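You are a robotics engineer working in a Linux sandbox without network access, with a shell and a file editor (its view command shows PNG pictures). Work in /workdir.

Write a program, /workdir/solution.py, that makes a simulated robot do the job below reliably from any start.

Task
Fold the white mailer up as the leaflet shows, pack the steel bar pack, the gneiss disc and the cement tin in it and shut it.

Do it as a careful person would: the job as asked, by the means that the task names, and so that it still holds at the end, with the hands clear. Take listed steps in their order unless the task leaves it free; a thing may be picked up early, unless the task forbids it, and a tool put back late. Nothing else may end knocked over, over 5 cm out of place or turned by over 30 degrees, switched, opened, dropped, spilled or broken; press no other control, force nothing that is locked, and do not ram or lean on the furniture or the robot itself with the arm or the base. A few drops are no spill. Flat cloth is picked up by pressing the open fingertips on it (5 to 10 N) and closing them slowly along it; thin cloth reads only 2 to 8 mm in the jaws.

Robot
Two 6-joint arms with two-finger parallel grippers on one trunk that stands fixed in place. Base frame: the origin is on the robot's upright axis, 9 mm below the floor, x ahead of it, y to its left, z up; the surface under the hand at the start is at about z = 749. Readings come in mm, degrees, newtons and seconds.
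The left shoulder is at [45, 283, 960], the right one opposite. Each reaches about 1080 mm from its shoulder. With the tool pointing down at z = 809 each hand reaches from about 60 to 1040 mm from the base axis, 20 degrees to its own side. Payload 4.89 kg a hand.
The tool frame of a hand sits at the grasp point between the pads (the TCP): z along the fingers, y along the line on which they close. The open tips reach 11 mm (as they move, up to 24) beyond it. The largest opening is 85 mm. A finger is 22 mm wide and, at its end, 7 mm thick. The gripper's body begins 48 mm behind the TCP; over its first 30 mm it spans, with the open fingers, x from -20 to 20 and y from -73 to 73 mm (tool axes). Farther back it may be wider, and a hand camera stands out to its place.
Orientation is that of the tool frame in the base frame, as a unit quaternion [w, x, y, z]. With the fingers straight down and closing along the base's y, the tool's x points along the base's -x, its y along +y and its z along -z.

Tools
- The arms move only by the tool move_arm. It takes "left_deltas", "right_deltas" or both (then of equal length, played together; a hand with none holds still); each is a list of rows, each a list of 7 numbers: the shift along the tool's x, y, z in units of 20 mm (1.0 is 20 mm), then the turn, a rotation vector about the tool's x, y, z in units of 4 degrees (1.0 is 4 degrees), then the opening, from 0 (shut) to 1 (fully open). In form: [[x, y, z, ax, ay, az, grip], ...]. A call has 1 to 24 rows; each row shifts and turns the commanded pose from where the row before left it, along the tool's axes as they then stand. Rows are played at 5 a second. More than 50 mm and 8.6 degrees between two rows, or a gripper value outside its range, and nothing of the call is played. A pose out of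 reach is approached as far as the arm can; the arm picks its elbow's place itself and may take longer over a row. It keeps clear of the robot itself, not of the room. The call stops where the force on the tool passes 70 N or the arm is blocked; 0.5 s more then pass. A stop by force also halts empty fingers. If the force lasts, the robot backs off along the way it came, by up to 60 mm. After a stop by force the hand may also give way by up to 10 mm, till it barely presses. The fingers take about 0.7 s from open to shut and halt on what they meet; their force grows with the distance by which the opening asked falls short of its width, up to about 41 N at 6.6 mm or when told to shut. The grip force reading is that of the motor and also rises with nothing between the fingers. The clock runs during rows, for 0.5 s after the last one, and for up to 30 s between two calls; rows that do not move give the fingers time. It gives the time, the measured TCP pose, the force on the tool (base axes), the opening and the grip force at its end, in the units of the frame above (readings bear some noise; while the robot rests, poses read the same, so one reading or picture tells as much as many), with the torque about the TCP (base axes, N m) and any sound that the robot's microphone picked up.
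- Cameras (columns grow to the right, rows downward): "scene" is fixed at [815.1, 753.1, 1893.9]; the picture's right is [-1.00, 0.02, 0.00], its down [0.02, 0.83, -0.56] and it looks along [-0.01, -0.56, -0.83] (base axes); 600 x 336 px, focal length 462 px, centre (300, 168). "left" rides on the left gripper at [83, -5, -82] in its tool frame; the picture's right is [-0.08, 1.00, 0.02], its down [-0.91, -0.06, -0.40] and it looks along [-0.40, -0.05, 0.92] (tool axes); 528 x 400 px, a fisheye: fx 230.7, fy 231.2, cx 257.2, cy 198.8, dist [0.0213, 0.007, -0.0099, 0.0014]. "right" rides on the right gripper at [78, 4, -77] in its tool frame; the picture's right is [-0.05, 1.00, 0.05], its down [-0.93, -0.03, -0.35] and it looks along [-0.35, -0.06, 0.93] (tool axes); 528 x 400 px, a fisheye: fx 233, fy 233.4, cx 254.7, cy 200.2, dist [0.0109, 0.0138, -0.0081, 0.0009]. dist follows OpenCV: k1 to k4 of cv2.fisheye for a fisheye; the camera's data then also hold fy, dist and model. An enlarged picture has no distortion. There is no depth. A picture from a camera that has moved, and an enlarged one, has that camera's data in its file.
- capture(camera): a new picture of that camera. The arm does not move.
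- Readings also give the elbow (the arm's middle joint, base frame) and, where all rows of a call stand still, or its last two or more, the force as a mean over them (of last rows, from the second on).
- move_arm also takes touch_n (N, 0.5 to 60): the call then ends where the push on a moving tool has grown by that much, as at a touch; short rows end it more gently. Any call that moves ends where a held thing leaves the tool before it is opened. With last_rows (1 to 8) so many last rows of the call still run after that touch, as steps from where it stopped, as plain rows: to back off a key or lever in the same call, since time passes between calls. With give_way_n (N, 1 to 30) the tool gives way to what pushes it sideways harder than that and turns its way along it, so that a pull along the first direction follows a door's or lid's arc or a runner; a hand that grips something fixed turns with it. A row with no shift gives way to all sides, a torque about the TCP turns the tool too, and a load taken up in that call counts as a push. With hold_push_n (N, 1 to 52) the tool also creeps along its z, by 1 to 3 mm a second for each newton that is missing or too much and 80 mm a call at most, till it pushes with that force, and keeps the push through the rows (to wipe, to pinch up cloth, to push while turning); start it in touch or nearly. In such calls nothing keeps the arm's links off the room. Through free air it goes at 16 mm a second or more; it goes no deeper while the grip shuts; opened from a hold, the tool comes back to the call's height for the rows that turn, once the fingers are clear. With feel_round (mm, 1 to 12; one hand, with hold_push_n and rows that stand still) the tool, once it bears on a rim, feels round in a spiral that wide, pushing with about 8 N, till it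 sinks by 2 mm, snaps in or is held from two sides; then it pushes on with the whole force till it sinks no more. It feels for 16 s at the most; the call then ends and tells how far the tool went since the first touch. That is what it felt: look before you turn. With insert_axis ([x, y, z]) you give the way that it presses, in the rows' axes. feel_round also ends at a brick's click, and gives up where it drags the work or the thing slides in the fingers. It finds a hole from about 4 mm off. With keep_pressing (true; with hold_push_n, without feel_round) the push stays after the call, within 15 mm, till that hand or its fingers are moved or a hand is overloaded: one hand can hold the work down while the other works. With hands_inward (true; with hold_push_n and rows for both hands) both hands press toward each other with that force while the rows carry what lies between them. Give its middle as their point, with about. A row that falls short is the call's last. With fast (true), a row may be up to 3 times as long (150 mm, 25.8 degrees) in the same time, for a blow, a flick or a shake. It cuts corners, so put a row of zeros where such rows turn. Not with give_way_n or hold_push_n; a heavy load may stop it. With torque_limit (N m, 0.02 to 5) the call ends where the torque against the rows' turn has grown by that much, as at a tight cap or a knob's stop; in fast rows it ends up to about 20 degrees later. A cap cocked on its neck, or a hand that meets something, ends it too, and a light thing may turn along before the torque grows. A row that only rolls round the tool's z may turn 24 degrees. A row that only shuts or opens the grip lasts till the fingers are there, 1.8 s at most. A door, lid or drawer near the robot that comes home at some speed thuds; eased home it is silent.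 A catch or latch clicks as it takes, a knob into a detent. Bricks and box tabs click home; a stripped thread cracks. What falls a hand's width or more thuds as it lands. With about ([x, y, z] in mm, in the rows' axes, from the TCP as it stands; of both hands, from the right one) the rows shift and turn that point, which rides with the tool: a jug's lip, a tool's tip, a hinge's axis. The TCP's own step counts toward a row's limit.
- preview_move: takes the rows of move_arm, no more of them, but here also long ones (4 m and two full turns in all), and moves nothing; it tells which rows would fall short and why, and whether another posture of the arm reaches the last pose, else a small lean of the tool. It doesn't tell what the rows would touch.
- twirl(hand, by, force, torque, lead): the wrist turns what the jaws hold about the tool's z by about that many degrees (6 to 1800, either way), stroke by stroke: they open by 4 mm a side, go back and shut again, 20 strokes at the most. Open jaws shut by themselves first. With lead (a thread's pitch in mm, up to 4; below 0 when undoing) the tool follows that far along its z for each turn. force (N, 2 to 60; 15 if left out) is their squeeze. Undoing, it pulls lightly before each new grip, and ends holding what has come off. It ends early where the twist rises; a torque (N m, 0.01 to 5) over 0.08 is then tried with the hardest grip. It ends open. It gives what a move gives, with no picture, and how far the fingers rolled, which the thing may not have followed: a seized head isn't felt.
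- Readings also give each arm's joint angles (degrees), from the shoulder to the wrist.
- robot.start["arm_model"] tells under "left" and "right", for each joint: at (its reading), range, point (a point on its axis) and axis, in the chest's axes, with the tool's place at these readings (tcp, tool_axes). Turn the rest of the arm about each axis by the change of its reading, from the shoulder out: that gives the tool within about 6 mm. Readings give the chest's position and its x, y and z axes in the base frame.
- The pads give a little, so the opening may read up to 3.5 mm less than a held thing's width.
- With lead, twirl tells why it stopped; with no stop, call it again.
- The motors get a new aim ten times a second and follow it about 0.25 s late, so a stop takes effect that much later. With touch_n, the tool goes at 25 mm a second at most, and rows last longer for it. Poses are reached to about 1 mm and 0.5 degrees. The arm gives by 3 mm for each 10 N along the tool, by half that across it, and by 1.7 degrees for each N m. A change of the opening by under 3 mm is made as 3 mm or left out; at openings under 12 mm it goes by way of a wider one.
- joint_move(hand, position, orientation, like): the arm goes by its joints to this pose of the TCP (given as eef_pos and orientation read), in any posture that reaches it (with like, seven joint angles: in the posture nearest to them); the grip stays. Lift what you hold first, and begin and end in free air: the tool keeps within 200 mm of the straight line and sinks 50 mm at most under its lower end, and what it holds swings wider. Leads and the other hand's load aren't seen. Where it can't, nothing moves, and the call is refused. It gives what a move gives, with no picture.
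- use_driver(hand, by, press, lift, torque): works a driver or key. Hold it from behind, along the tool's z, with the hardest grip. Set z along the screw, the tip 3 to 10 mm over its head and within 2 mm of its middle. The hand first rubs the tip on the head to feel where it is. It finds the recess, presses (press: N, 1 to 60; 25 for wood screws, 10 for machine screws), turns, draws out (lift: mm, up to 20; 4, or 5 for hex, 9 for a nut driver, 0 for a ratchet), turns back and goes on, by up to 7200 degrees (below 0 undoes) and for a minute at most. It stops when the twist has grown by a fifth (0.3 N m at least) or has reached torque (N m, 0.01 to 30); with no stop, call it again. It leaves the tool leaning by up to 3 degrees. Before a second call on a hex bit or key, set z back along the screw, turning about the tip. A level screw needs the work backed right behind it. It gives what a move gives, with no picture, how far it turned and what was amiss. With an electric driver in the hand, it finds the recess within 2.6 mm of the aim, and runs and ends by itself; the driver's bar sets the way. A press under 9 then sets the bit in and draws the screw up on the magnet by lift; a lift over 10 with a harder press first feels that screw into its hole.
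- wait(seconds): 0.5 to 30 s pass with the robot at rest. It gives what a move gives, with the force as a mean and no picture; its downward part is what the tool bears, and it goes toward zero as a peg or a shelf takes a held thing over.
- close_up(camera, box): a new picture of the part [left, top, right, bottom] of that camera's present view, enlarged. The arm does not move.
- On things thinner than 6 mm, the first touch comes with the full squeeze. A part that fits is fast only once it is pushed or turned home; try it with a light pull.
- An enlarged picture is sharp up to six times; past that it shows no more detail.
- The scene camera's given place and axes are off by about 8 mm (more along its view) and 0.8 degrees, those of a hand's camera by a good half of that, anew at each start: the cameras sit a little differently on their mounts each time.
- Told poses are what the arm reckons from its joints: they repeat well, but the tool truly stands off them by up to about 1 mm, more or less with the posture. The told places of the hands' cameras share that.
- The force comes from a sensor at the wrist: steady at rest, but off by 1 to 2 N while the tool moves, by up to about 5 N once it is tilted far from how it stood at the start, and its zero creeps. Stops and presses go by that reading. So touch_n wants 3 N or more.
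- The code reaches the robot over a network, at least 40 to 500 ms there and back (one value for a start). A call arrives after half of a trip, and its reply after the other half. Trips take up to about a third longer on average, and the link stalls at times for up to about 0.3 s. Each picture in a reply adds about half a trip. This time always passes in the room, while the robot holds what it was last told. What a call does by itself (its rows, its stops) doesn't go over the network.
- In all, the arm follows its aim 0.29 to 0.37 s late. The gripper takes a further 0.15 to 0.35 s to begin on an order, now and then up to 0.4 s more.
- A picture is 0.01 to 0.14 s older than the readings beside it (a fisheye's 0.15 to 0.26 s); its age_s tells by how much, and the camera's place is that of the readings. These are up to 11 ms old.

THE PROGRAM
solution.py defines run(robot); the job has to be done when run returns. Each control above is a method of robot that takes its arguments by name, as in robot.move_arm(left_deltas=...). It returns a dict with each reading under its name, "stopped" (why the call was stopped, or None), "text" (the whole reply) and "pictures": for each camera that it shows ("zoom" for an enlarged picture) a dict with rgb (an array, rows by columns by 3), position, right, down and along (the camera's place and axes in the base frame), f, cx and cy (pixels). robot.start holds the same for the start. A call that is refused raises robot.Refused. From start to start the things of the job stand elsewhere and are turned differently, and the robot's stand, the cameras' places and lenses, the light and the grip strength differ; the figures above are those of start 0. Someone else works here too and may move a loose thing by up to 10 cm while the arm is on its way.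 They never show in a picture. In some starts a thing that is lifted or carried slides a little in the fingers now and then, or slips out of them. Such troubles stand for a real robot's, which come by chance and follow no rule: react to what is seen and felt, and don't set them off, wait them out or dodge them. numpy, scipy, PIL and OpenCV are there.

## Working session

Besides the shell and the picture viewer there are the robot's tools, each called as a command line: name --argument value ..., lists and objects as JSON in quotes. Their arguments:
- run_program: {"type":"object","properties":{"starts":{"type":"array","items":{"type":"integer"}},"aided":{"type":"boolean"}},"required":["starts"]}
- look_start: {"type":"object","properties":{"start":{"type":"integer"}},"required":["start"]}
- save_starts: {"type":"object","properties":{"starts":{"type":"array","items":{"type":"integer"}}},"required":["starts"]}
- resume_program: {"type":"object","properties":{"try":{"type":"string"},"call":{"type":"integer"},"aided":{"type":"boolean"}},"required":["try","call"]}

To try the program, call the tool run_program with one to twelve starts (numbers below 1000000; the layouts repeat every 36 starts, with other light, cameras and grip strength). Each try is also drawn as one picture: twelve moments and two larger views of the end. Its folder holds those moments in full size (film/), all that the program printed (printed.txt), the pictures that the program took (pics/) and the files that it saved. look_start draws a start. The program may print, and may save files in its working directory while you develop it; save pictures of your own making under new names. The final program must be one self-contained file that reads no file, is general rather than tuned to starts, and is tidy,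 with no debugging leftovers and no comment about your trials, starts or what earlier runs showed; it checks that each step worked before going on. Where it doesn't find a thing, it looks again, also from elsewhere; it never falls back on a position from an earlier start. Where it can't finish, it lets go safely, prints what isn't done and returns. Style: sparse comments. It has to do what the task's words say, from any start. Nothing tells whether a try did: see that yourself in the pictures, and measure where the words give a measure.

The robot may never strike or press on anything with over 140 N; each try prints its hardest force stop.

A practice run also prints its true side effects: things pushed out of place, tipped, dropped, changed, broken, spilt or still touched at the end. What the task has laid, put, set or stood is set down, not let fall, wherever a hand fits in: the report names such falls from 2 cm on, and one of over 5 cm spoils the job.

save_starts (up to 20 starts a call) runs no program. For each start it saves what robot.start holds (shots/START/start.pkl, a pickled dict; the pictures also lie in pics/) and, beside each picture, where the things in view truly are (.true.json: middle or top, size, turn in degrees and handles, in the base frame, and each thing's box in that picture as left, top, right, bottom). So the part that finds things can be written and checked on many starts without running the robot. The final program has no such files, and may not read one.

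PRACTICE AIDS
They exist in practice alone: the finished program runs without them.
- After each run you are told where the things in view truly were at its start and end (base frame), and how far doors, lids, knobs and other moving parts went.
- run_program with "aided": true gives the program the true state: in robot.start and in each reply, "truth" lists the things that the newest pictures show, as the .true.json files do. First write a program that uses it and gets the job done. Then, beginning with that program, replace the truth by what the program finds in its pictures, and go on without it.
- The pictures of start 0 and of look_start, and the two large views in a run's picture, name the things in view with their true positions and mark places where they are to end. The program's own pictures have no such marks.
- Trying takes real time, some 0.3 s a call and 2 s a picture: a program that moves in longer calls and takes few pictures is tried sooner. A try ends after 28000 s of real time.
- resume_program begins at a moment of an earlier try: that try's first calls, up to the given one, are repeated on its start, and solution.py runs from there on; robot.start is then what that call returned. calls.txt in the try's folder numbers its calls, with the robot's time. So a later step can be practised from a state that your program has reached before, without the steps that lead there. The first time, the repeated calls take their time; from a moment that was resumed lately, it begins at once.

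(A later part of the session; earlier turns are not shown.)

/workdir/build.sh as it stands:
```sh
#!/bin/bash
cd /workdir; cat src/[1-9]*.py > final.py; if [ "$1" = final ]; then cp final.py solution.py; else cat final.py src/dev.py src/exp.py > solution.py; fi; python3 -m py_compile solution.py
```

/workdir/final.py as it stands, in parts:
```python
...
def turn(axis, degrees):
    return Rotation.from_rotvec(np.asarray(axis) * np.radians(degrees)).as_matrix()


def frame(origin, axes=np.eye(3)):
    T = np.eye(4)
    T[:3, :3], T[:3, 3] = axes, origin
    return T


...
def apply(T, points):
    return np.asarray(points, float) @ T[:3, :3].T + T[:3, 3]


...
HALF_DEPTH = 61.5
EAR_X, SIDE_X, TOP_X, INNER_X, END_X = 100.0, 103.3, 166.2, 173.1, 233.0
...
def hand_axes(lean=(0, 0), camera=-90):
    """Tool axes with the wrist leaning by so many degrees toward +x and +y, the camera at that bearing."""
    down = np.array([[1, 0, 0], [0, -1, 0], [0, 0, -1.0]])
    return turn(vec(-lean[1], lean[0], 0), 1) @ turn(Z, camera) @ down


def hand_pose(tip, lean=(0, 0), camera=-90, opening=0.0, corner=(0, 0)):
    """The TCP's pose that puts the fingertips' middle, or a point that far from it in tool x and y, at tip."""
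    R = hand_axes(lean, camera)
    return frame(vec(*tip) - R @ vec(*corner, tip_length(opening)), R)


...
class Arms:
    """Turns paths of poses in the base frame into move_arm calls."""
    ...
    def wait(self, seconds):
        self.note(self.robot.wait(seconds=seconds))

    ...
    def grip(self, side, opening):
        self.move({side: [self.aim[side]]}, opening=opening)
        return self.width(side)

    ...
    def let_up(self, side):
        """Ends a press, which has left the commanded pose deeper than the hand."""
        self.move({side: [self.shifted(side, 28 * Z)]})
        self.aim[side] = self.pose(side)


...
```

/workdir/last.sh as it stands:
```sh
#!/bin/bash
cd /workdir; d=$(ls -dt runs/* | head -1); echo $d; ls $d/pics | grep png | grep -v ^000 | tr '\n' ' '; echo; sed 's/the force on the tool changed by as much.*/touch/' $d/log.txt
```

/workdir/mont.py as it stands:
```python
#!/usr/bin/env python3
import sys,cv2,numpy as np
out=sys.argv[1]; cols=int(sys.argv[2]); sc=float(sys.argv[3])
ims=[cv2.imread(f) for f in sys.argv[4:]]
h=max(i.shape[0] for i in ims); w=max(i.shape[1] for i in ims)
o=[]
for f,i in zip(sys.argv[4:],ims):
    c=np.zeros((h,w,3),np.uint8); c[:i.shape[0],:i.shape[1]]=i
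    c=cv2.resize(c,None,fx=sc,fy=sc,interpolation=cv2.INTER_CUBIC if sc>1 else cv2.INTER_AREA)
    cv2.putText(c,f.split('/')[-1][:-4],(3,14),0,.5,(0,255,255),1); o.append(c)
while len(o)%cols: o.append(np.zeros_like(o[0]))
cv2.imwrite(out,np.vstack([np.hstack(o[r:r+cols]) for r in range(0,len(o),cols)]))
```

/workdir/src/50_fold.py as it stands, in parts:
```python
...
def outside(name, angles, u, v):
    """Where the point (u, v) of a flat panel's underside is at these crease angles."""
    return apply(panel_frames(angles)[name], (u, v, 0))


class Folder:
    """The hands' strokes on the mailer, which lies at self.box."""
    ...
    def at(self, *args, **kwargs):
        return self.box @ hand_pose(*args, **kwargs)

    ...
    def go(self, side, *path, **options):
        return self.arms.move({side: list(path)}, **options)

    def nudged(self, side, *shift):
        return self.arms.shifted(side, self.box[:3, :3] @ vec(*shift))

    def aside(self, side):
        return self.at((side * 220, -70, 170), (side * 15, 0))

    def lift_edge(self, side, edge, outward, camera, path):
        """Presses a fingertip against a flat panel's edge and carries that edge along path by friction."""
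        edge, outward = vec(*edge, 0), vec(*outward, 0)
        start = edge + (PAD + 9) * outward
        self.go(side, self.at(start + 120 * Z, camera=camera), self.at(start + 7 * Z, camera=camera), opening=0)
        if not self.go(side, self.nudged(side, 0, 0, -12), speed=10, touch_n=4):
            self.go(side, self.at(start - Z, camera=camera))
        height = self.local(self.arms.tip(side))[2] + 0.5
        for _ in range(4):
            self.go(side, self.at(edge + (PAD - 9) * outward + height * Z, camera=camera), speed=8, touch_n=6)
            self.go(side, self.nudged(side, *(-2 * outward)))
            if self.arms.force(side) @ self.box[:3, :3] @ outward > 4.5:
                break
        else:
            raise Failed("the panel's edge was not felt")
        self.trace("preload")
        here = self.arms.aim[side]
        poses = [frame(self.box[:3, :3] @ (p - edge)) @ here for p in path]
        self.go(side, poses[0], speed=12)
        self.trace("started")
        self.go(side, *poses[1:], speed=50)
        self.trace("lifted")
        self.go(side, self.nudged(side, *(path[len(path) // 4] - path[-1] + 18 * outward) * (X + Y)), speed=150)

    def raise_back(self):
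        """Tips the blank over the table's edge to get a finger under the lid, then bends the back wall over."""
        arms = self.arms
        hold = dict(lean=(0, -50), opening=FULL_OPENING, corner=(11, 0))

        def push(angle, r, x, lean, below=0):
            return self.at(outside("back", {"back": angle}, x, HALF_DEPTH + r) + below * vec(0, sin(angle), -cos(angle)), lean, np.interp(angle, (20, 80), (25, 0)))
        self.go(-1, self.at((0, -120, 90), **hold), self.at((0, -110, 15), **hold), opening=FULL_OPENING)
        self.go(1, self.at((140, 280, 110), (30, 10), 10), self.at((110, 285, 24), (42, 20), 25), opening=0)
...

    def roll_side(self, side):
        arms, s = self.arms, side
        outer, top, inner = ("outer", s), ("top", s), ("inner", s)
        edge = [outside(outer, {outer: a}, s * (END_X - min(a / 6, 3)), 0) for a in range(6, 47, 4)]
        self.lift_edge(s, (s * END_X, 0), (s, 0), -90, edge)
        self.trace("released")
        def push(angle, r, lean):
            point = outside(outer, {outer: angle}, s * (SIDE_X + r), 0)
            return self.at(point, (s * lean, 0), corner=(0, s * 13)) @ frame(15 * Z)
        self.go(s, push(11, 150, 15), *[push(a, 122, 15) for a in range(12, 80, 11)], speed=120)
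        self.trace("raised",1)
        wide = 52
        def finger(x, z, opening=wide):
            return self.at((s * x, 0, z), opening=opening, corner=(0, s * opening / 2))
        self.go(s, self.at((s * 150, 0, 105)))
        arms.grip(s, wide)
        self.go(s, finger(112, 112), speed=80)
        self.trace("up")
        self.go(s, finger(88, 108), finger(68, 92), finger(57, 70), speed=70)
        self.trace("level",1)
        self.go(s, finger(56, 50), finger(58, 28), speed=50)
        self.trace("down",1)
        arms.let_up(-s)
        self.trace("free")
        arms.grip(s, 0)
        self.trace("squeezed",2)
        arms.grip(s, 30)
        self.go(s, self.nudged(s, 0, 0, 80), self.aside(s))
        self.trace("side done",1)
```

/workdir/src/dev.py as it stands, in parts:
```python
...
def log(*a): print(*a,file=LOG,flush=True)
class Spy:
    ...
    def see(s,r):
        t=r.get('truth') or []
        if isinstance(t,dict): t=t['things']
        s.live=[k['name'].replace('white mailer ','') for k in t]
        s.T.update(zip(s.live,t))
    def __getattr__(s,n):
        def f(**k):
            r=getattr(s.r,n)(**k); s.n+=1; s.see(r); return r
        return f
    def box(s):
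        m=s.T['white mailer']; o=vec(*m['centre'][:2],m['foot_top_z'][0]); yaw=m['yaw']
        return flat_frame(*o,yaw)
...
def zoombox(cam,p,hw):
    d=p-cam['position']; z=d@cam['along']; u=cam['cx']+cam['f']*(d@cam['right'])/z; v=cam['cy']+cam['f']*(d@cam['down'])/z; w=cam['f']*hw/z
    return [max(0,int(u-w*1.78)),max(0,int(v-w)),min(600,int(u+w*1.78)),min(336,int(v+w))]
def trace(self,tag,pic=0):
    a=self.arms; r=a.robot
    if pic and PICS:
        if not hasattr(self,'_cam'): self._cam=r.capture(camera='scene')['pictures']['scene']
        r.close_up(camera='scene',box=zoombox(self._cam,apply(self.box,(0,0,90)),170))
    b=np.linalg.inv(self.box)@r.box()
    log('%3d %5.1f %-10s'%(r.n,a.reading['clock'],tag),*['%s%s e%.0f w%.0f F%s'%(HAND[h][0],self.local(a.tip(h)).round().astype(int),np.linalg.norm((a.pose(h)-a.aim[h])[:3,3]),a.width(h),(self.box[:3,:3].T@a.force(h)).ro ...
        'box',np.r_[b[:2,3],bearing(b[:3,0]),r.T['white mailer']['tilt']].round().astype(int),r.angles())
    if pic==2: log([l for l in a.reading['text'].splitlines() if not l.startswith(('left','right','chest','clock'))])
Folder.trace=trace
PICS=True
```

```bash
cd /workdir
python3 - <<'EOF'
p='src/50_fold.py'; s=open(p).read()
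a=s.index("    def lift_edge"); b=s.index("    def raise_back")
s=s[:a]+s[b:]
a=s.index("    def roll_side")
s=s[:a]+'''    def pinch_front(self, side):
        """Takes the front wall between the fingers, upright, and returns the hand's pose in the box frame."""
        def pinch(y, z):
            return hand_pose((side * 50, y, z), (side * 25, 0), 90 - 90 * side)
        self.go(side, self.box @ pinch(-70, 110), self.box @ pinch(-68, 41), opening=45)
        self.go(side, self.box @ pinch(-66, 41), opening=16, rest=2)
        self.go(side, self.box @ pinch(-HALF_DEPTH, 41), opening=0, rest=2)
        return pinch(-HALF_DEPTH, 41)

    def roll_side(self, side, shift=0):
        arms, s = self.arms, side
        outer = ("outer", s)
        held = self.pinch_front(-s)
        self.trace("pinched")
        self.box = self.box @ frame(shift * Y)
        self.go(-s, self.box @ held, speed=100)
        self.trace("shifted")
        self.go(-s, self.box @ frame(34 * Z, turn(Y, -s * 5)) @ held, speed=80)
        self.trace("lifted",1)

        def push(angle, r, lean):
            point = outside(outer, {outer: angle}, s * (SIDE_X + r), 0)
            return self.at(point, (s * lean, 0), corner=(0, s * 13)) @ frame(25 * Z)
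        self.go(s, self.at((s * 262, 0, 110), (s * 20, 0)), push(14, 155, 30), push(15, 131, 30), opening=0)
        self.trace("under")
        self.go(-s, self.box @ held, speed=80)
        self.trace("lowered")
        self.go(s, *[push(a, 130, np.interp(a, (20, 80), (30, 15))) for a in range(20, 81, 10)], speed=120)
        self.trace("raised",1)
        wide = 52

        def finger(x, z, opening=wide):
            return self.at((s * x, 0, z), opening=opening, corner=(0, -s * opening / 2))
        self.go(s, self.at((s * 100, 0, 105), (s * 5, 0)), speed=80)
        self.trace("up")
        arms.wait(2)
        self.go(s, self.at((s * 190, 0, 110)), self.at((s * 180, 0, 160)))
        self.trace("sprung")
        self.go(s, finger(215, 160), finger(215, 90), opening=wide)
        self.trace("astride",1)
        self.go(s, finger(175, 85), finger(140, 105), finger(108, 112), speed=80)
        self.trace("up")
        self.go(s, finger(88, 108), finger(68, 92), finger(57, 70), speed=70)
        self.trace("level",1)
        self.go(s, finger(56, 50), finger(58, 28), speed=50)
        self.trace("down",1)
'''
open(p,'w').write(s)
EOF
python3 - <<'EOF'
import sys; sys.path.insert(0,'/workdir/src')
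from clr import *
print(hand_axes())
EOF
```

```text
[[ 2.22044605e-16 -1.00000000e+00  0.00000000e+00]
 [-1.00000000e+00 -2.22044605e-16  0.00000000e+00]
 [ 0.00000000e+00  0.00000000e+00 -1.00000000e+00]]
```

```bash
cd /workdir && python3 - <<'EOF'
p='src/50_fold.py'; s=open(p).read()
a=s.index("        def finger(x, z")
s=s[:a]+'''        def finger(x, z, opening=wide):
            return self.at((s * x, 0, z), opening=opening, corner=(0, s * opening / 2))
        self.go(s, self.at((s * 150, 0, 100)))
        arms.grip(s, wide)
        self.go(s, finger(112, 112), speed=80)
        self.trace("up")
        self.go(s, finger(88, 108), speed=70)
        self.trace("bent")
        self.go(s, finger(68, 92), finger(57, 70), speed=70)
        self.trace("level",1)
        self.go(s, finger(56, 50), speed=50)
        self.trace("half")
        self.go(s, finger(58, 28), speed=50)
        self.trace("down",1)
'''
open(p,'w').write(s)
EOF
cat > src/exp.py <<'EOF'
PICS=True
def run(robot):
    r=Spy(robot); a=Arms(r); f=Folder(a); f.box=r.box(); z=f.box[2,3]
    try:
        a.opening={1:0,-1:0}
        a.let_up(-1); f.go(-1,f.nudged(-1,-20,0,90))
        f.roll_side(1,70)
    except Exception: log(traceback.format_exc()); f.trace('error',2)
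EOF
python3 - <<'EOF'
p='/workdir/src/dev.py'; s=open(p).read()
s=s.replace('''        r.close_up(camera='scene',box=zoombox(self._cam,apply(self.box,(0,0,90)),170))
''','''        r.close_up(camera='scene',box=zoombox(self._cam,apply(self.box,(0,0,60)),150))
        if WATCH: r.close_up(camera='scene',box=zoombox(self._cam,apply(self.box,WATCH[0]),WATCH[1]))
''').replace("Folder.trace=trace","Folder.trace=trace\nWATCH=None")
open(p,'w').write(s)
EOF
sed -i '1a WATCH=((150,0,40),70)' src/exp.py
./build.sh; sed -n 60,64p runs/018_start0/calls.txt
```

```text
60 139.3 s move_arm
61 142.9 s wait
62 145.0 s move_arm
63 145.1 s close_up
64 145.2 s capture
```

resume_program --try "018_start0" --call 63 --aided true

```text
start 0: the program ran to its end; ended at 174 s after 26 calls; force stops 0; side effects: sp box front is still touched; sp box right side is still touched; sp box right inner is still touched; picture: runs/019_start0/film.png
truly, at the start (base frame, mm): white mailer middle [732.0, 113.0, 751.0], turned -128.0 degrees; steel bar pack middle [1037.0, 122.0, 758.0], turned 152.0 degrees; white mailer inside top [735.0, 111.0, 752.0], turned -128.0 degrees; gneiss disc middle [630.0, -230.0, 759.0], turned 66.0 degrees; cement tin middle [521.0, -98.0, 758.0], turned 52.0 degrees; white mailer front wall middle [659.0, 170.0, 751.0], turned to 0.0 degrees (shut 90.0, open 0.0); white mailer right front ear middle [582.0, 69.0, 751.0], turned to -0.0 degrees (shut 90.0, open 0.0); white mailer right inner wall middle [607.0, -48.0, 751.0], turned to 0.0 degrees (shut 90.0, open 0.0); white mailer right wall top middle [628.0, -21.0, 751.0], turned to 0.0 degrees (shut 90.0, open 0.0); white mailer left front ear middle [737.0, 270.0, 751.0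], turned to -0.0 degrees (shut 90.0, open 0.0); white mailer right outer wall middle [649.0, 7.0, 751.0], turned to 0.0 degrees (shut 90.0, open 0.0); white mailer right back ear middle [727.0, -43.0, 751.0], turned to 0.0 degrees (shut 90.0, open 0.0); white mailer left outer wall middle [815.0, 220.0, 751.0], turned to 0.0 degrees (shut 90.0, open 0.0); white mailer right lid wing middle [808.0, -91.0, 751.0], turned to 0.0 degrees (shut 90.0, open 0.0); white mailer left wall top middle [836.0, 248.0, 751.0], turned to 0.0 degrees (shut 90.0, open 0.0); white mailer back wall middle [806.0, 56.0, 751.0], turned to -0.0 degrees (shut 90.0, open 0.0)
truly, at the end (base frame, mm): white mailer middle [642.0, -73.0, 751.0], turned -129.0 degrees; steel bar pack middle [1037.0, 122.0, 758.0], turned 152.0 degrees; white mailer inside top [645.0, -75.0, 752.0], turned -129.0 degrees; gneiss disc middle [641.0, -480.0, 759.0], turned 65.0 degrees; cement tin middle [559.0, -480.0, 758.0], turned 52.0 degrees; white mailer right inner wall middle [594.0, -132.0, 803.0], turned to 102.9 degrees (shut 90.0, open 0.0); white mailer right wall top middle [577.0, -153.0, 817.0], turned to 21.6 degrees (shut 90.0, open 0.0); white mailer right outer wall middle [577.0, -154.0, 782.0], turned to 89.2 degrees (shut 90.0, open 0.0); white mailer right front ear middle [553.0, -129.0, 781.0], turned to 91.4 degrees (shut 90.0, open 0.0); white mailer right back ear middle [614.0, -179.0, 788.0], turned to 89.2 degrees (shut 90.0, open 0.0); white mailer left front ear middle [677.0, 26.0, 781.0], turned to 90.9 degrees (shut 90.0, open 0.0); white mailer front wall middle [593.0, -34.0, 782.0], turned to 89.8 degrees (shut 90.0, open 0.0); white mailer back wall middle [697.0, -117.0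, 781.0], turned to 71.9 degrees (shut 90.0, open 0.0); white mailer left outer wall middle [726.0, 33.0, 752.0], turned to 0.8 degrees (shut 90.0, open 0.0); white mailer left back ear middle [739.0, -23.0, 788.0], turned to 90.1 degrees (shut 90.0, open 0.0); white mailer right lid wing middle [648.0, -226.0, 868.0], turned to -0.0 degrees (shut 90.0, open 0.0)
truly, parts that move: white mailer front wall turns from 90 (shut) to 0 (open) degrees: 0 at the start, -4 to 145.5 on the way, 89.8 at the end; white mailer right front ear turns from 90 (shut) to 0 (open) degrees: -0 at the start, -25.2 to 160.2 on the way, 91.4 at the end; white mailer right inner wall turns from 90 (shut) to 0 (open) degrees: 0 at the start, 0 to 102.9 on the way, 102.9 at the end; white mailer right wall top turns from 90 (shut) to 0 (open) degrees: 0 at the start, 0 to 51.4 on the way, 21.6 at the end; white mailer left front ear turns from 90 (shut) to 0 (open) degrees: -0 at the start, -25.2 to 159.9 on the way, 90.9 at the end; white mailer right outer wall turns from 90 (shut) to 0 (open) degrees: 0 at the start, 0 to 90.5 on the way, 89.2 at the end; white mailer right back ear turns from 90 (shut) to 0 (open) degrees: 0 at the start, -16.1 to 156.5 on the way, 89.2 at the end; white mailer left outer wall turns from 90 (shut) to 0 (open) degrees: 0 at the start, 0 to 3.7 on the way, 0.8 at the end
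```

```bash
cd /workdir && ./last.sh
```

```text
runs/019_start0
086_zoom.png 096_scene.png 097_zoom.png 098_zoom.png 102_zoom.png 103_zoom.png 110_zoom.png 111_zoom.png 114_zoom.png 115_zoom.png 
  5 154.0 pinched    l[-50 -61  41] e0 w3 F[0 0 0] r[190   0 112] e1 w0 F[0 0 1] box [0 0 0 0] fw=90 lbe=90 lfe=91 rbe=89 rfe=92
  6 155.6 shifted    l[-49 -61  41] e1 w3 F[0 0 1] r[190 -70 112] e1 w0 F[-1  0  1] box [0 1 0 0] bw=71 fw=90 lbe=90 lfe=91 rfe=92
 10 156.8 lifted     l[-53 -61  70] e1 w3 F[0 0 0] r[190 -70 112] e1 w0 F[-1  0  0] box [ 0  0  0 12] bw=71 fw=79 lbe=90 lfe=91 low=4 rfe=92
 11 159.3 under      l[-53 -61  70] e1 w3 F[-2  0  0] r[229   1   5] e1 w0 F[1 1 1] box [ 0  0  0 12] bw=71 fw=79 lbe=90 lfe=91 low=4 rbe=89 rfe=92
 12 160.6 lowered    l[-49 -61  41] e0 w3 F[-1  0  1] r[229   0   5] e1 w0 F[0 1 0] box [0 1 0 0] bw=71 fw=90 lbe=90 lfe=91 rbe=89 rfe=91 riw=4 row=9 rwt=5
 15 162.8 raised     l[-50 -62  41] e0 w3 F[-1  0  1] r[133   1 101] e1 w0 F[1 0 0] box [0 0 0 0] fw=90 lbe=90 lfe=91 rbe=89 rfe=91 riw=6 row=74 rwt=7
 18 167.2 up         l[-50 -62  41] e0 w3 F[-1  0  1] r[138   1 111] e1 w52 F[ 0  0 -1] box [0 0 0 0] fw=90 lbe=90 lfe=91 rbe=89 rfe=91 riw=5 row=88 rwt=6
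 19 168.4 bent       l[-50 -61  41] e0 w3 F[-3  0  1] r[114   1 107] e1 w52 F[2 0 0] box [-1  1  0  0] fw=90 lbe=90 lfe=91 rbe=92 rfe=91 riw=13 row=90 rwt=16
 22 170.1 level      l[-50 -61  40] e1 w3 F[-1  1  0] r[82  1 70] e1 w53 F[ 0 -2  3] box [-1  1  0  0] bw=72 fw=90 lbe=90 lfe=91 rbe=98 rfe=91 riw=35 row=90 rwt=51
 23 171.9 half       l[-50 -61  40] e1 w3 F[-1  0  0] r[81  1 51] e2 w54 F[-2 -1  5] box [-1  1  0  0] bw=71 fw=90 lbe=90 lfe=91 rbe=92 rfe=91 riw=78 row=90 rwt=35
 26 174.1 down       l[-49 -61  40] e1 w3 F[ 1  2 -1] r[80  1 38] e10 w58 F[-6 -4 20] box [0 2 0 0] bw=72 fw=90 lbe=90 lfe=91 rbe=89 rfe=91 riw=103 row=89 rwt=22
```

```bash
cd /workdir && d=runs/019_start0/pics; ./mont.py pics/m.png 3 0.9 $d/097_zoom.png $d/103_zoom.png $d/110_zoom.png $d/111_zoom.png $d/114_zoom.png $d/115_zoom.png; tail -8 runs/019_start0/calls.txt
```

```text
82 168.4 s move_arm
83 170.1 s move_arm
84 170.2 s close_up
85 170.3 s close_up
86 171.9 s move_arm
87 174.1 s move_arm
88 174.2 s close_up
89 174.4 s close_up
```

View /workdir/pics/m.png

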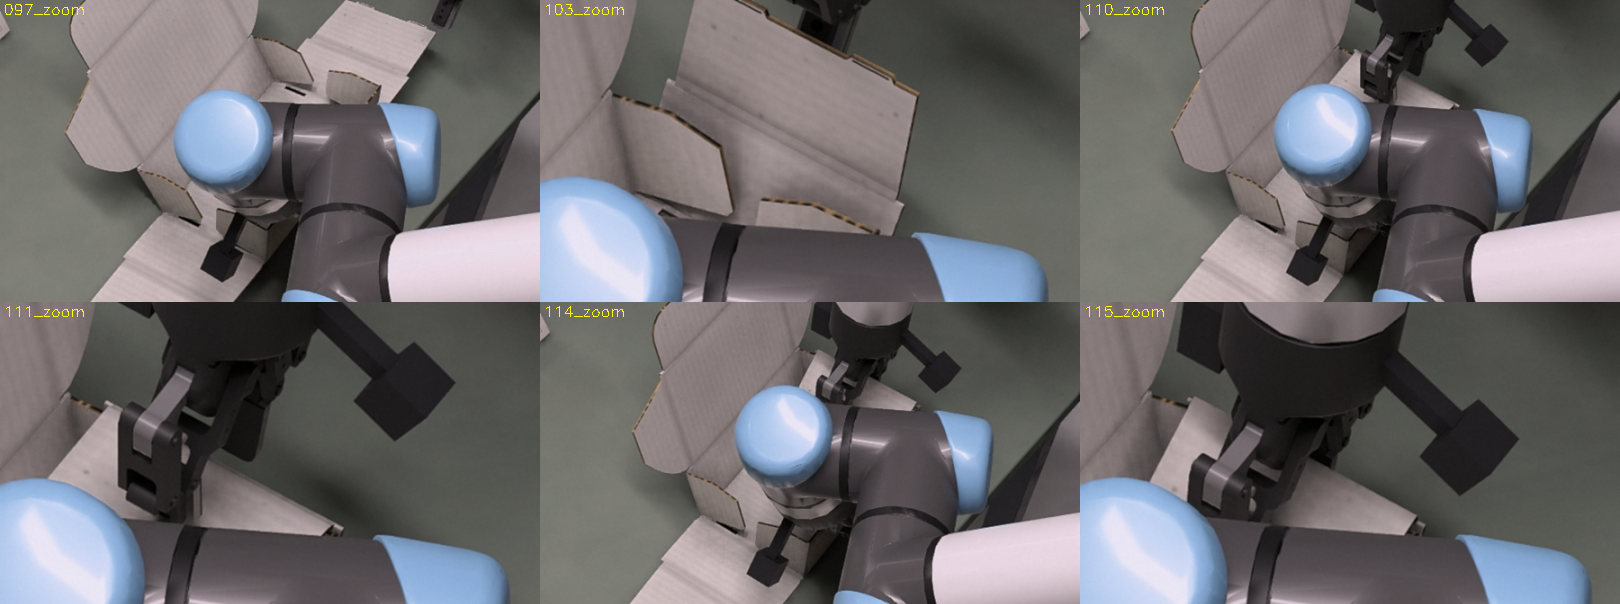

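```bash
cd /workdir
cat > src/exp.py <<'EOF'
PICS=True
WATCH=((100,0,40),70)
def run(robot):
    r=Spy(robot); a=Arms(r); f=Folder(a); f.box=r.box(); z=f.box[2,3]
    try:
        a.opening={1:52,-1:0}; s=1
        a.grip(-1,40); f.trace('open')
        f.go(-1,f.nudged(-1,-30,0,70),f.at((-210,20,150),(-35,0),-135),f.at((-200,130,135),(-45,0),180),f.at((-130,130,130),(-45,0),180),opening=0); f.trace('behind')
        f.go(-1,f.at((-130,70,135),(-45,0),180),speed=80); f.trace('upright',1)
        def finger(phi,rho=41,w=52):
            p=outside(('inner',s),{('outer',s):90,('top',s):phi/2,('inner',s):phi/2},s*(INNER_X+rho),0)
            return f.at(p,(0,-3),opening=w,corner=(0,s*w/2))
        for phi in(105,120,135,150,160):
            f.go(1,finger(phi),speed=60); f.trace('phi%d'%phi)
        f.go(1,f.at((100,0,24),(0,-3),opening=10),opening=24,rest=2); f.trace('near')
        a.grip(1,12); f.trace('12',2)
        a.grip(1,0); f.trace('shut',2)
        a.grip(1,30); f.trace('open',2)
        f.go(-1,f.at((-130,130,135),(-45,0),180),speed=80); f.trace('let go')
        f.go(1,f.nudged(1,0,0,80)); f.trace('up',2)
    except Exception: log(traceback.format_exc()); f.trace('error',2)
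EOF
./build.sh
```

```text
(no output)
```

resume_program --try "019_start0" --call 85 --aided true

```text
start 0: the program ran to its end; ended at 196 s after 25 calls; force stops 0; side effects: sp box right side is still touched; sp box right inner is still touched; picture: runs/020_start0/film.png
truly, at the start (base frame, mm): white mailer middle [732.0, 113.0, 751.0], turned -128.0 degrees; steel bar pack middle [1037.0, 122.0, 758.0], turned 152.0 degrees; white mailer inside top [735.0, 111.0, 752.0], turned -128.0 degrees; gneiss disc middle [630.0, -230.0, 759.0], turned 66.0 degrees; cement tin middle [521.0, -98.0, 758.0], turned 52.0 degrees; white mailer front wall middle [659.0, 170.0, 751.0], turned to 0.0 degrees (shut 90.0, open 0.0); white mailer right front ear middle [582.0, 69.0, 751.0], turned to -0.0 degrees (shut 90.0, open 0.0); white mailer right inner wall middle [607.0, -48.0, 751.0], turned to 0.0 degrees (shut 90.0, open 0.0); white mailer right wall top middle [628.0, -21.0, 751.0], turned to 0.0 degrees (shut 90.0, open 0.0); white mailer left front ear middle [737.0, 270.0, 751.0], turned to -0.0 degrees (shut 90.0, open 0.0); white mailer right outer wall middle [649.0, 7.0, 751.0], turned to 0.0 degrees (shut 90.0, open 0.0); white mailer right back ear middle [727.0, -43.0, 751.0], turned to 0.0 degrees (shut 90.0, open 0.0); white mailer left outer wall middle [815.0, 220.0, 751.0], turned to 0.0 degrees (shut 90.0, open 0.0); white mailer right lid wing middle [808.0, -91.0, 751.0], turned to 0.0 degrees (shut 90.0, open 0.0); white mailer left wall top middle [836.0, 248.0, 751.0], turned to 0.0 degrees (shut 90.0, open 0.0); white mailer back wall middle [806.0, 56.0, 751.0], turned to -0.0 degrees (shut 90.0, open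 0.0)
truly, at the end (base frame, mm): white mailer middle [615.0, -71.0, 795.0], turned -128.0 degrees; steel bar pack middle [1037.0, 122.0, 758.0], turned 152.0 degrees; white mailer inside top [619.0, -74.0, 794.0], turned -128.0 degrees; gneiss disc middle [641.0, -480.0, 759.0], turned 65.0 degrees; cement tin middle [559.0, -480.0, 758.0], turned 52.0 degrees; white mailer right wall top middle [579.0, -163.0, 867.0], turned to 33.5 degrees (shut 90.0, open 0.0); white mailer right inner wall middle [587.0, -141.0, 848.0], turned to 99.7 degrees (shut 90.0, open 0.0); white mailer right outer wall middle [564.0, -158.0, 836.0], turned to 88.4 degrees (shut 90.0, open 0.0); white mailer right front ear middle [543.0, -132.0, 852.0], turned to 91.3 degrees (shut 90.0, open 0.0); white mailer right back ear middle [596.0, -181.0, 822.0], turned to 89.1 degrees (shut 90.0, open 0.0); white mailer front wall middle [585.0, -38.0, 850.0], turned to 85.4 degrees (shut 90.0, open 0.0); white mailer right lid wing middle [654.0, -237.0, 879.0], turned to -0.0 degrees (shut 90.0, open 0.0); white mailer back wall middle [674.0, -118.0, 793.0], turned to 77.0 degrees (shut 90.0, open 0.0); white mailer left lid wing middle [796.0, -57.0, 850.0], turned to -0.0 degrees (shut 90.0, open 0.0); white mailer lid middle [724.0, -147.0, 864.0], turned to -0.3 degrees (shut 90.0, open 0.0); white mailer left inner wall middle [744.0, 86.0, 776.0], turned to 0.8 degrees (shut 90.0, open 0.0)
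truly, parts that move: white mailer front wall turns from 90 (shut) to 0 (open) degrees: 0 at the start, 0 to 90.4 on the way, 85.4 at the end; white mailer right front ear turns from 90 (shut) to 0 (open) degrees: -0 at the start, -0 to 95 on the way, 91.3 at the end; white mailer right inner wall turns from 90 (shut) to 0 (open) degrees: 0 at the start, 0 to 111.9 on the way, 99.7 at the end; white mailer right wall top turns from 90 (shut) to 0 (open) degrees: 0 at the start, 0 to 51.4 on the way, 33.5 at the end; white mailer left front ear turns from 90 (shut) to 0 (open) degrees: -0 at the start, -0 to 90.9 on the way, 90.9 at the end; white mailer right outer wall turns from 90 (shut) to 0 (open) degrees: 0 at the start, 0 to 90.7 on the way, 88.4 at the end; white mailer right back ear turns from 90 (shut) to 0 (open) degrees: 0 at the start, 0 to 98.3 on the way, 89.1 at the end; white mailer left outer wall turns from 90 (shut) to 0 (open) degrees: 0 at the start, 0 to 3.7 on the way, 0.7 at the end
```

```bash
cd /workdir && ./last.sh
```

```text
runs/020_start0
112_zoom.png 117_scene.png 118_zoom.png 119_zoom.png 128_zoom.png 129_zoom.png 131_zoom.png 132_zoom.png 134_zoom.png 135_zoom.png 138_zoom.png 139_zoom.png 
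  1 172.0 open       l[-49 -63  42] e0 w40 F[-1  0  0] r[83  0 70] e0 w53 F[ 1 -1  3] box [0 0 0 0] bw=72 fw=90 lbe=90 lfe=91 rbe=98 rfe=91 riw=35 row=90 rwt=51
  2 175.5 behind     l[-204   65  143] e99 w0 F[0 0 1] r[83  0 70] e1 w53 F[ 0 -1  2] box [0 0 0 0] bw=72 fw=90 lbe=90 rbe=98 rfe=91 riw=37 row=90 rwt=51
  6 177.1 upright    l[-183   12  165] e84 w0 F[-1  0  1] r[84  0 70] e1 w52 F[0 1 2] box [0 0 0 0] bw=72 fw=90 lbe=90 rbe=98 rfe=91 riw=37 row=90 rwt=51
  7 178.6 phi105     l[-183   12  165] e84 w0 F[-1  0  1] r[85  0 61] e1 w53 F[-1  0  5] box [-1  1  1  0] bw=72 fw=90 lbe=90 rbe=96 rfe=91 riw=63 row=90 rwt=41
  8 179.6 phi120     l[-183   12  165] e84 w0 F[0 0 1] r[86  0 52] e3 w54 F[-4  1  8] box [-1  1  1  0] bw=72 fw=86 lbe=90 rbe=91 rfe=91 riw=85 row=89 rwt=33
  9 181.5 phi135     l[-183   12  165] e84 w0 F[0 0 1] r[92  1 44] e4 w55 F[-4  1  9] box [10  0  0  0] bw=72 fw=86 rbe=89 rfe=91 riw=96 row=89 rwt=28
 10 183.3 phi150     l[-183   12  165] e84 w0 F[0 0 1] r[99  0 39] e7 w56 F[-7  1 15] box [18  0  0  0] bw=73 fw=86 rbe=89 rfe=91 riw=102 row=89 rwt=24
 11 184.3 phi160     l[-183   12  165] e84 w0 F[-1  0  1] r[104   1  37] e9 w57 F[-9  0 19] box [23  0  0  0] bw=73 fw=86 rbe=89 rfe=91 riw=104 row=89 rwt=23
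 12 185.7 near       l[-183   12  166] e84 w0 F[0 0 1] r[103   1  37] e9 w56 F[ 8  0 22] box [23  0  0  0] bw=73 fw=86 rbe=92 rfe=91 riw=107 row=90 rwt=21
 15 186.8 12         l[-183   12  166] e84 w0 F[0 0 1] r[103   1  37] e9 w55 F[ 9  1 22] box [23  0  0  0] bw=74 fw=86 rbe=92 rfe=93 riw=108 row=90 rwt=22
[]
 18 188.8 shut       l[-183   12  166] e84 w0 F[0 0 1] r[103   1  36] e9 w54 F[ 9  1 23] box [21  1  0  0] bw=74 fw=86 rbe=92 rfe=95 riw=109 row=91 rwt=23
[]
 21 191.7 open       l[-183   12  165] e84 w0 F[0 0 1] r[102   0  37] e10 w49 F[1 0 2] box [19  1  0  0] bw=76 fw=86 rbe=89 rfe=92 riw=110 row=89 rwt=28
[]
 22 194.6 let go     l[-204   65  148] e98 w0 F[0 0 2] r[102   0  36] e10 w43 F[1 0 3] box [16  0  0  0] bw=77 fw=85 rbe=89 rfe=92 riw=112 row=89 rwt=32
Traceback (most recent call last):
  File "solution.py", line 452, in run
    f.go(1,f.nudged(1,0,0,80)); f.trace('up',2)
    ~~~~^^^^^^^^^^^^^^^^^^^^^^
  File "solution.py", line 273, in go
    return self.arms.move({side: list(path)}, **options)
           ~~~~~~~~~~~~~~^^^^^^^^^^^^^^^^^^^^^^^^^^^^^^^
  File "solution.py", line 233, in move
    raise Failed("a move was stopped: " + stopped)
<run_path>.Failed: a move was stopped: stopped in row 3 (right hand): the held thing left the tool; the commanded pose is now the measured one

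 25 195.9 error      l[-204   65  148] e98 w0 F[-1  0  1] r[101   0 104] e0 w29 F[-1  0 -1] box [ 16 -22   1  26] bw=77 fw=85 rbe=89 rfe=91 riw=100 row=88 rwt=34
['stopped in row 3 (right hand): the held thing left the tool; the commanded pose is now the measured one']
```

```bash
cd /workdir
python3 - <<'EOF'
p='src/50_fold.py'; s=open(p).read()
a=s.index("        self.go(s, self.at((s * 150, 0, 100)))")
s=s[:a]+'''        def rolled(angle):
            point = outside(("inner", s), {outer: 90, ("top", s): angle / 2, ("inner", s): angle / 2}, s * (INNER_X + 41), 0)
            return finger(s * point[0], point[2])
        arms.grip(s, wide)
        self.go(s, finger(112, 112), finger(88, 108), finger(68, 92), rolled(90), speed=70)
        self.trace("level",1)
        if s < 0:
            arms.grip(1, 40)
            self.go(1, self.nudged(1, 30, 0, 70), self.at((215, 20, 150), (35, 0), 0), self.at((200, 130, 135), (45, 0), 0), self.at((130, 130, 130), (45, 0), 0), opening=0)
            self.go(1, self.at((130, 70, 135), (45, 0), 0), speed=80)
            self.trace("upright",1)
        for a in (105, 120, 135, 150, 160):
            self.go(s, rolled(a), speed=60)
            self.trace("roll%d" % a)
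        self.go(s, self.at((s * 100, 0, 24), (0, -3), opening=10), opening=24, rest=2)
        self.trace("near")
        arms.grip(s, 12)
        self.trace("12",2)
        arms.grip(s, 0)
        self.trace("shut",2)
        arms.grip(s, 30)
        self.trace("open",2)
'''
s=s.replace("return self.at((s * x, 0, z), opening=opening","return self.at((s * x, 0, z), (0, -3), opening=opening")
open(p,'w').write(s)
EOF
cat > src/exp.py <<'EOF'
PICS=True
WATCH=((-100,0,40),70)
def run(robot):
    r=Spy(robot); a=Arms(r); f=Folder(a); f.box=r.box(); z=f.box[2,3]
    try:
        a.opening={1:0,-1:0}
        a.let_up(-1); f.go(-1,f.nudged(-1,-20,0,90),f.aside(-1))
        f.roll_side(-1,0)
        f.go(1,f.at((130,130,135),(45,0),0),speed=80); f.trace('let go')
        f.go(-1,f.nudged(-1,0,0,80)); f.trace('up',2)
    except Exception: log(traceback.format_exc()); f.trace('error',2)
EOF
./build.sh
```

```text
(no output)
```

resume_program --try "018_start0" --call 63 --aided true

```text
start 0: the program ran to its end; ended at 193 s after 43 calls; force stops 0; side effects: none; picture: runs/021_start0/film.png
truly, at the start (base frame, mm): white mailer middle [732.0, 113.0, 751.0], turned -128.0 degrees; steel bar pack middle [1037.0, 122.0, 758.0], turned 152.0 degrees; white mailer inside top [735.0, 111.0, 752.0], turned -128.0 degrees; gneiss disc middle [630.0, -230.0, 759.0], turned 66.0 degrees; cement tin middle [521.0, -98.0, 758.0], turned 52.0 degrees; white mailer front wall middle [659.0, 170.0, 751.0], turned to 0.0 degrees (shut 90.0, open 0.0); white mailer right front ear middle [582.0, 69.0, 751.0], turned to -0.0 degrees (shut 90.0, open 0.0); white mailer right inner wall middle [607.0, -48.0, 751.0], turned to 0.0 degrees (shut 90.0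, open 0.0); white mailer right wall top middle [628.0, -21.0, 751.0], turned to 0.0 degrees (shut 90.0, open 0.0); white mailer left front ear middle [737.0, 270.0, 751.0], turned to -0.0 degrees (shut 90.0, open 0.0); white mailer right outer wall middle [649.0, 7.0, 751.0], turned to 0.0 degrees (shut 90.0, open 0.0); white mailer right back ear middle [727.0, -43.0, 751.0], turned to 0.0 degrees (shut 90.0, open 0.0); white mailer left outer wall middle [815.0, 220.0, 751.0], turned to 0.0 degrees (shut 90.0, open 0.0); white mailer right lid wing middle [808.0, -91.0, 751.0], turned to 0.0 degrees (shut 90.0, open 0.0); white mailer left wall top middle [836.0, 248.0, 751.0], turned to 0.0 degrees (shut 90.0, open 0.0); white mailer back wall middle [806.0, 56.0, 751.0], turned to -0.0 degrees (shut 90.0, open 0.0)
truly, at the end (base frame, mm): white mailer middle [587.0, -28.0, 751.0], turned -130.0 degrees; steel bar pack middle [1037.0, 122.0, 758.0], turned 152.0 degrees; white mailer inside top [590.0, -30.0, 752.0], turned -130.0 degrees; gneiss disc middle [641.0, -480.0, 759.0], turned 65.0 degrees; cement tin middle [559.0, -480.0, 758.0], turned 52.0 degrees; white mailer left wall top middle [651.0, 49.0, 815.0], turned to 78.1 degrees (shut 90.0, open 0.0); white mailer left lid wing middle [706.0, 23.0, 875.0], turned to 0.0 degrees (shut 90.0, open 0.0); white mailer right lid wing middle [558.0, -154.0, 875.0], turned to 1.5 degrees (shut 90.0, open 0.0); white mailer left inner wall middle [648.0, 46.0, 784.0], turned to 101.1 degrees (shut 90.0, open 0.0); white mailer left outer wall middle [653.0, 52.0, 783.0], turned to 89.7 degrees (shut 90.0, open 0.0); white mailer left front ear middle [623.0, 73.0, 783.0], turned to 89.6 degrees (shut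 90.0, open 0.0); white mailer left back ear middle [677.0, 28.0, 781.0], turned to 89.6 degrees (shut 90.0, open 0.0); white mailer lid middle [632.0, -66.0, 874.0], turned to 1.4 degrees (shut 90.0, open 0.0); white mailer tuck flap middle [630.0, -64.0, 961.0], turned to 1.0 degrees (shut 90.0, open 0.0); white mailer front wall middle [538.0, 13.0, 782.0], turned to 85.6 degrees (shut 90.0, open 0.0); white mailer back wall middle [634.0, -67.0, 782.0], turned to 90.2 degrees (shut 90.0, open 0.0)
truly, parts that move: white mailer front wall turns from 90 (shut) to 0 (open) degrees: 0 at the start, 0 to 90.1 on the way, 85.6 at the end; white mailer right front ear turns from 90 (shut) to 0 (open) degrees: -0 at the start, -0 to 91.5 on the way, 91.4 at the end; white mailer right inner wall turns from 90 (shut) to 0 (open) degrees: 0 at the start, 0 to 0.1 on the way, 0.1 at the end; white mailer right wall top turns from 90 (shut) to 0 (open) degrees: 0 at the start, 0 to 0.2 on the way, 0.2 at the end; white mailer left front ear turns from 90 (shut) to 0 (open) degrees: -0 at the start, -0 to 90.9 on the way, 89.6 at the end; white mailer right outer wall turns from 90 (shut) to 0 (open) degrees: 0 at the start, 0 to 3.6 on the way, 0.6 at the end; white mailer right back ear turns from 90 (shut) to 0 (open) degrees: 0 at the start, 0 to 89.4 on the way, 89 at the end; white mailer left outer wall turns from 90 (shut) to 0 (open) degrees: 0 at the start, 0 to 90.4 on the way, 89.7 at the end
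```

```bash
cd /workdir && ./last.sh
```

```text
runs/021_start0
087_zoom.png 096_scene.png 097_zoom.png 098_zoom.png 102_zoom.png 103_zoom.png 107_zoom.png 108_zoom.png 112_zoom.png 113_zoom.png 122_zoom.png 123_zoom.png 126_zoom.png 127_zoom.png 129_zoom.png 130_zoom.png 133_zoom.png 134_zoom.png 
  5 154.8 pinched    l[-220  -70  170] e1 w0 F[0 0 0] r[ 50 -61  40] e1 w3 F[0 0 2] box [1 1 0 0] bw=72 fw=90 lbe=90 lfe=91 rbe=89 rfe=92
  6 155.8 shifted    l[-220  -70  170] e1 w0 F[0 0 0] r[ 50 -61  40] e1 w3 F[-1  0  0] box [1 1 0 0] bw=72 fw=90 lbe=90 lfe=91 rbe=89 rfe=92
 10 157.3 lifted     l[-220  -69  170] e1 w0 F[0 1 0] r[ 54 -61  70] e1 w3 F[0 1 0] box [ 1 -1  0 12] bw=72 fw=79 lfe=91 rbe=89 rfe=91 row=4
 11 159.8 under      l[-229    0    5] e1 w0 F[0 0 0] r[ 53 -61  70] e1 w3 F[-1  1  1] box [ 1 -1  0 12] bw=72 fw=79 lbe=90 lfe=91 rbe=89 rfe=91 row=4
 12 161.2 lowered    l[-229    0    6] e1 w0 F[-1  0  0] r[ 50 -61  40] e1 w3 F[-2  1  4] box [2 1 0 0] bw=72 fw=90 lbe=90 lfe=91 liw=4 low=9 lwt=4 rbe=89 rfe=91
 15 163.5 raised     l[-134    0  102] e1 w0 F[-1  0  1] r[ 50 -61  40] e1 w3 F[0 1 0] box [2 1 0 0] fw=90 lbe=90 lfe=91 liw=6 low=73 lwt=7 rbe=89 rfe=91
 19 167.9 level      l[-83   0  72] e1 w53 F[-1  1  4] r[ 50 -61  40] e1 w3 F[3 0 1] box [2 1 0 0] bw=72 fw=90 lbe=98 lfe=91 liw=31 low=90 lwt=53 rbe=89 rfe=91
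 24 175.4 upright    l[-84   0  71] e1 w52 F[-1  0  2] r[130  70 135] e0 w0 F[0 2 1] box [ 6 -3 -3  0] bw=87 fw=90 lbe=91 lfe=91 liw=32 low=90 lwt=56 l=2 rbe=89 rlw=2
 25 176.8 roll105    l[-84   0  61] e1 w52 F[0 0 2] r[130  70 135] e0 w0 F[0 2 1] box [ 6 -3 -3  0] bw=87 fw=86 lbe=90 lfe=91 liw=32 low=90 lwt=71 l=2 rbe=89 rlw=2
 26 177.8 roll120    l[-87   0  50] e1 w52 F[0 0 3] r[130  70 135] e0 w0 F[0 2 1] box [ 6 -3 -3  0] bw=87 fw=86 lbe=90 lfe=91 liw=32 low=90 lwt=87 l=2 rbe=89 rlw=2
 27 178.8 roll135    l[-93   0  41] e2 w52 F[2 0 4] r[130  70 135] e0 w0 F[0 2 1] box [ 6 -3 -3  0] bw=87 fw=86 lbe=90 lfe=90 liw=37 low=90 lwt=98 l=2 rbe=89 rlw=2
 28 179.9 roll150    l[-100    0   34] e2 w52 F[1 0 5] r[130  70 135] e0 w0 F[0 2 1] box [ 6 -3 -3  0] bw=87 fw=86 lbe=90 lfe=90 liw=55 low=90 lwt=98 l=2 rbe=89 rlw=2
 29 180.9 roll160    l[-106    0   29] e2 w52 F[ 2 -1  4] r[130  70 135] e0 w0 F[0 2 1] box [ 3 -3 -3  0] bw=87 fw=86 lbe=90 lfe=90 liw=62 low=90 lwt=98 l=1 rbe=89 rlw=2
 30 182.3 near       l[-100    0   25] e1 w25 F[1 0 2] r[130  70 135] e0 w0 F[0 2 1] box [-6 -4 -4  0] bw=86 fw=86 lbe=90 lfe=89 liw=62 low=89 lwt=98 rbe=89 rlw=1
 33 184.5 12         l[-100    0   26] e2 w18 F[-1 -1  4] r[130  70 135] e0 w0 F[0 2 1] box [-4 -2 -2  0] bw=88 fw=86 lbe=90 lfe=89 liw=89 low=89 lwt=80 l=1 rbe=89 rlw=2
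[]
 36 186.8 shut       l[-100    0   26] e2 w10 F[ 1 -1  5] r[130  70 135] e0 w0 F[0 2 1] box [ 0  0 -1  0] bw=90 fw=86 lbe=90 lfe=90 liw=110 low=90 lwt=70 l=2 rbe=89 rlw=2
[]
 39 188.9 open       l[-100    0   27] e2 w30 F[0 0 0] r[130  70 135] e0 w0 F[0 2 1] box [-1  1 -1  0] bw=90 fw=86 lbe=90 lfe=90 liw=101 low=90 lwt=78 l=1 rbe=89 rlw=2
[]
 40 190.9 let go     l[-100    0   27] e2 w30 F[0 0 0] r[130 130 135] e0 w0 F[0 2 1] box [-1  1 -1  0] bw=90 fw=86 lbe=90 lfe=90 liw=101 low=90 lwt=78 l=1 rbe=89 rlw=2
 43 192.3 up         l[-101    0  105] e1 w30 F[0 0 0] r[130 130 135] e0 w0 F[0 1 0] box [-1  1 -1  0] bw=90 fw=86 lbe=90 lfe=90 liw=101 low=90 lwt=78 l=1 rlw=2 tf=1
[]
```

```bash
cd /workdir
python3 - <<'EOF'
p='/workdir/src/dev.py'; s=open(p).read()
s=s.replace('''s.n+=1; s.see(r); return r''','''s.n+=1; s.see(r)
            for l in r['text'].splitlines():
                if n in('move_arm','wait') and not l.startswith(('left','right','chest','clock')) and 'as was asked' not in l: log('      >>',s.n,l[:150])
            return r''')
s=s.replace('''    if pic==2: log([l for l in a.reading['text'].splitlines() if not l.startswith(('left','right','chest','clock'))])
''','')
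open(p,'w').write(s)
EOF
cat > src/exp.py <<'EOF'
PICS=False
def run(robot):
    r=Spy(robot); a=Arms(r); f=Folder(a); f.box=r.box(); z=f.box[2,3]
    def tamp(s):
        f.go(s,f.at((s*100,0,85),(0,-3)),opening=0,rest=2)
        for h in(66,63,60,57):
            f.go(s,f.at((s*100,0,h),(0,-3)),speed=40); f.trace('tamp')
        f.go(s,f.at((s*100,0,100),(0,-3))); f.trace('tamped')
    try:
        a.opening={1:0,-1:30}
        tamp(-1); log(list(a.reading))
        f.go(1,f.at((200,130,135),(45,0),0),f.at((230,20,150),(35,0),-20),f.aside(1))
        r.close_up(camera='scene',box=zoombox(r.capture(camera='scene')['pictures']['scene'],apply(f.box,(120,0,40)),80)); f.box=r.box()
        f.roll_side(1,0)
        f.go(1,f.nudged(1,0,0,70)); tamp(1)
        a.grip(-1,40); f.go(-1,f.nudged(-1,-20,0,70),f.aside(-1)); f.go(1,f.aside(1)); f.trace('end')
        f.go(1,f.at((0,10,130),(0,-10)),opening=85,rest=3); r.capture(camera='right'); r.close_up(camera='right',box=[110,40,410,300])
        r.close_up(camera='scene',box=zoombox(r.capture(camera='scene')['pictures']['scene'],apply(f.box,(0,0,100)),180))
    except Exception: log(traceback.format_exc()); f.trace('error',2)
EOF
./build.sh
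```

```text
(no output)
```

resume_program --try "021_start0" --call 106 --aided true

```text
start 0: the program ran to its end; ended at 255 s after 43 calls; force stops 0; side effects: none; picture: runs/022_start0/film.png
truly, at the start (base frame, mm): white mailer middle [732.0, 113.0, 751.0], turned -128.0 degrees; steel bar pack middle [1037.0, 122.0, 758.0], turned 152.0 degrees; white mailer inside top [735.0, 111.0, 752.0], turned -128.0 degrees; gneiss disc middle [630.0, -230.0, 759.0], turned 66.0 degrees; cement tin middle [521.0, -98.0, 758.0], turned 52.0 degrees; white mailer front wall middle [659.0, 170.0, 751.0], turned to 0.0 degrees (shut 90.0, open 0.0); white mailer right front ear middle [582.0, 69.0, 751.0], turned to -0.0 degrees (shut 90.0, open 0.0); white mailer right inner wall middle [607.0, -48.0, 751.0], turned to 0.0 degrees (shut 90.0, open 0.0); white mailer right wall top middle [628.0, -21.0, 751.0], turned to 0.0 degrees (shut 90.0, open 0.0); white mailer left front ear middle [737.0, 270.0, 751.0], turned to -0.0 degrees (shut 90.0, open 0.0); white mailer right outer wall middle [649.0, 7.0, 751.0], turned to 0.0 degrees (shut 90.0, open 0.0); white mailer right back ear middle [727.0, -43.0, 751.0], turned to 0.0 degrees (shut 90.0, open 0.0); white mailer left outer wall middle [815.0, 220.0, 751.0], turned to 0.0 degrees (shut 90.0, open 0.0); white mailer right lid wing middle [808.0, -91.0, 751.0], turned to 0.0 degrees (shut 90.0, open 0.0); white mailer left wall top middle [836.0, 248.0, 751.0], turned to 0.0 degrees (shut 90.0, open 0.0); white mailer back wall middle [806.0, 56.0, 751.0], turned to -0.0 degrees (shut 90.0, open 0.0)
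truly, at the end (base frame, mm): white mailer middle [587.0, -29.0, 751.0], turned -130.0 degrees; steel bar pack middle [1037.0, 122.0, 758.0], turned 152.0 degrees; white mailer inside top [590.0, -32.0, 752.0], turned -130.0 degrees; gneiss disc middle [641.0, -480.0, 759.0], turned 65.0 degrees; cement tin middle [559.0, -480.0, 758.0], turned 52.0 degrees; white mailer lid middle [633.0, -68.0, 874.0], turned to 1.1 degrees (shut 90.0, open 0.0); white mailer tuck flap middle [631.0, -66.0, 961.0], turned to 1.0 degrees (shut 90.0, open 0.0); white mailer left lid wing middle [707.0, 20.0, 875.0], turned to 0.0 degrees (shut 90.0, open 0.0); white mailer right lid wing middle [558.0, -156.0, 875.0], turned to 1.5 degrees (shut 90.0, open 0.0); white mailer back wall middle [634.0, -69.0, 782.0], turned to 90.2 degrees (shut 90.0, open 0.0); white mailer left wall top middle [652.0, 47.0, 814.0], turned to 87.4 degrees (shut 90.0, open 0.0); white mailer front wall middle [540.0, 10.0, 782.0], turned to 90.0 degrees (shut 90.0, open 0.0); white mailer right inner wall middle [511.0, -120.0, 822.0], turned to 41.2 degrees (shut 90.0, open 0.0); white mailer left inner wall middle [649.0, 45.0, 783.0], turned to 91.9 degrees (shut 90.0, open 0.0); white mailer left outer wall middle [654.0, 50.0, 783.0], turned to 89.6 degrees (shut 90.0, open 0.0); white mailer left back ear middle [677.0, 26.0, 781.0], turned to 89.5 degrees (shut 90.0, open 0.0)
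truly, parts that move: white mailer front wall turns from 90 (shut) to 0 (open) degrees: 0 at the start, 0 to 90.1 on the way, 90 at the end; white mailer right front ear turns from 90 (shut) to 0 (open) degrees: -0 at the start, -0 to 91.5 on the way, 90.5 at the end; white mailer right inner wall turns from 90 (shut) to 0 (open) degrees: 0 at the start, 0 to 75.8 on the way, 41.2 at the end; white mailer right wall top turns from 90 (shut) to 0 (open) degrees: 0 at the start, 0 to 99.6 on the way, 56.5 at the end; white mailer left front ear turns from 90 (shut) to 0 (open) degrees: -0 at the start, -0 to 90.9 on the way, 89.5 at the end; white mailer right outer wall turns from 90 (shut) to 0 (open) degrees: 0 at the start, -0.1 to 90.4 on the way, 47.4 at the end; white mailer right back ear turns from 90 (shut) to 0 (open) degrees: 0 at the start, 0 to 90.4 on the way, 89.4 at the end; white mailer left outer wall turns from 90 (shut) to 0 (open) degrees: 0 at the start, 0 to 90.4 on the way, 89.6 at the end
```

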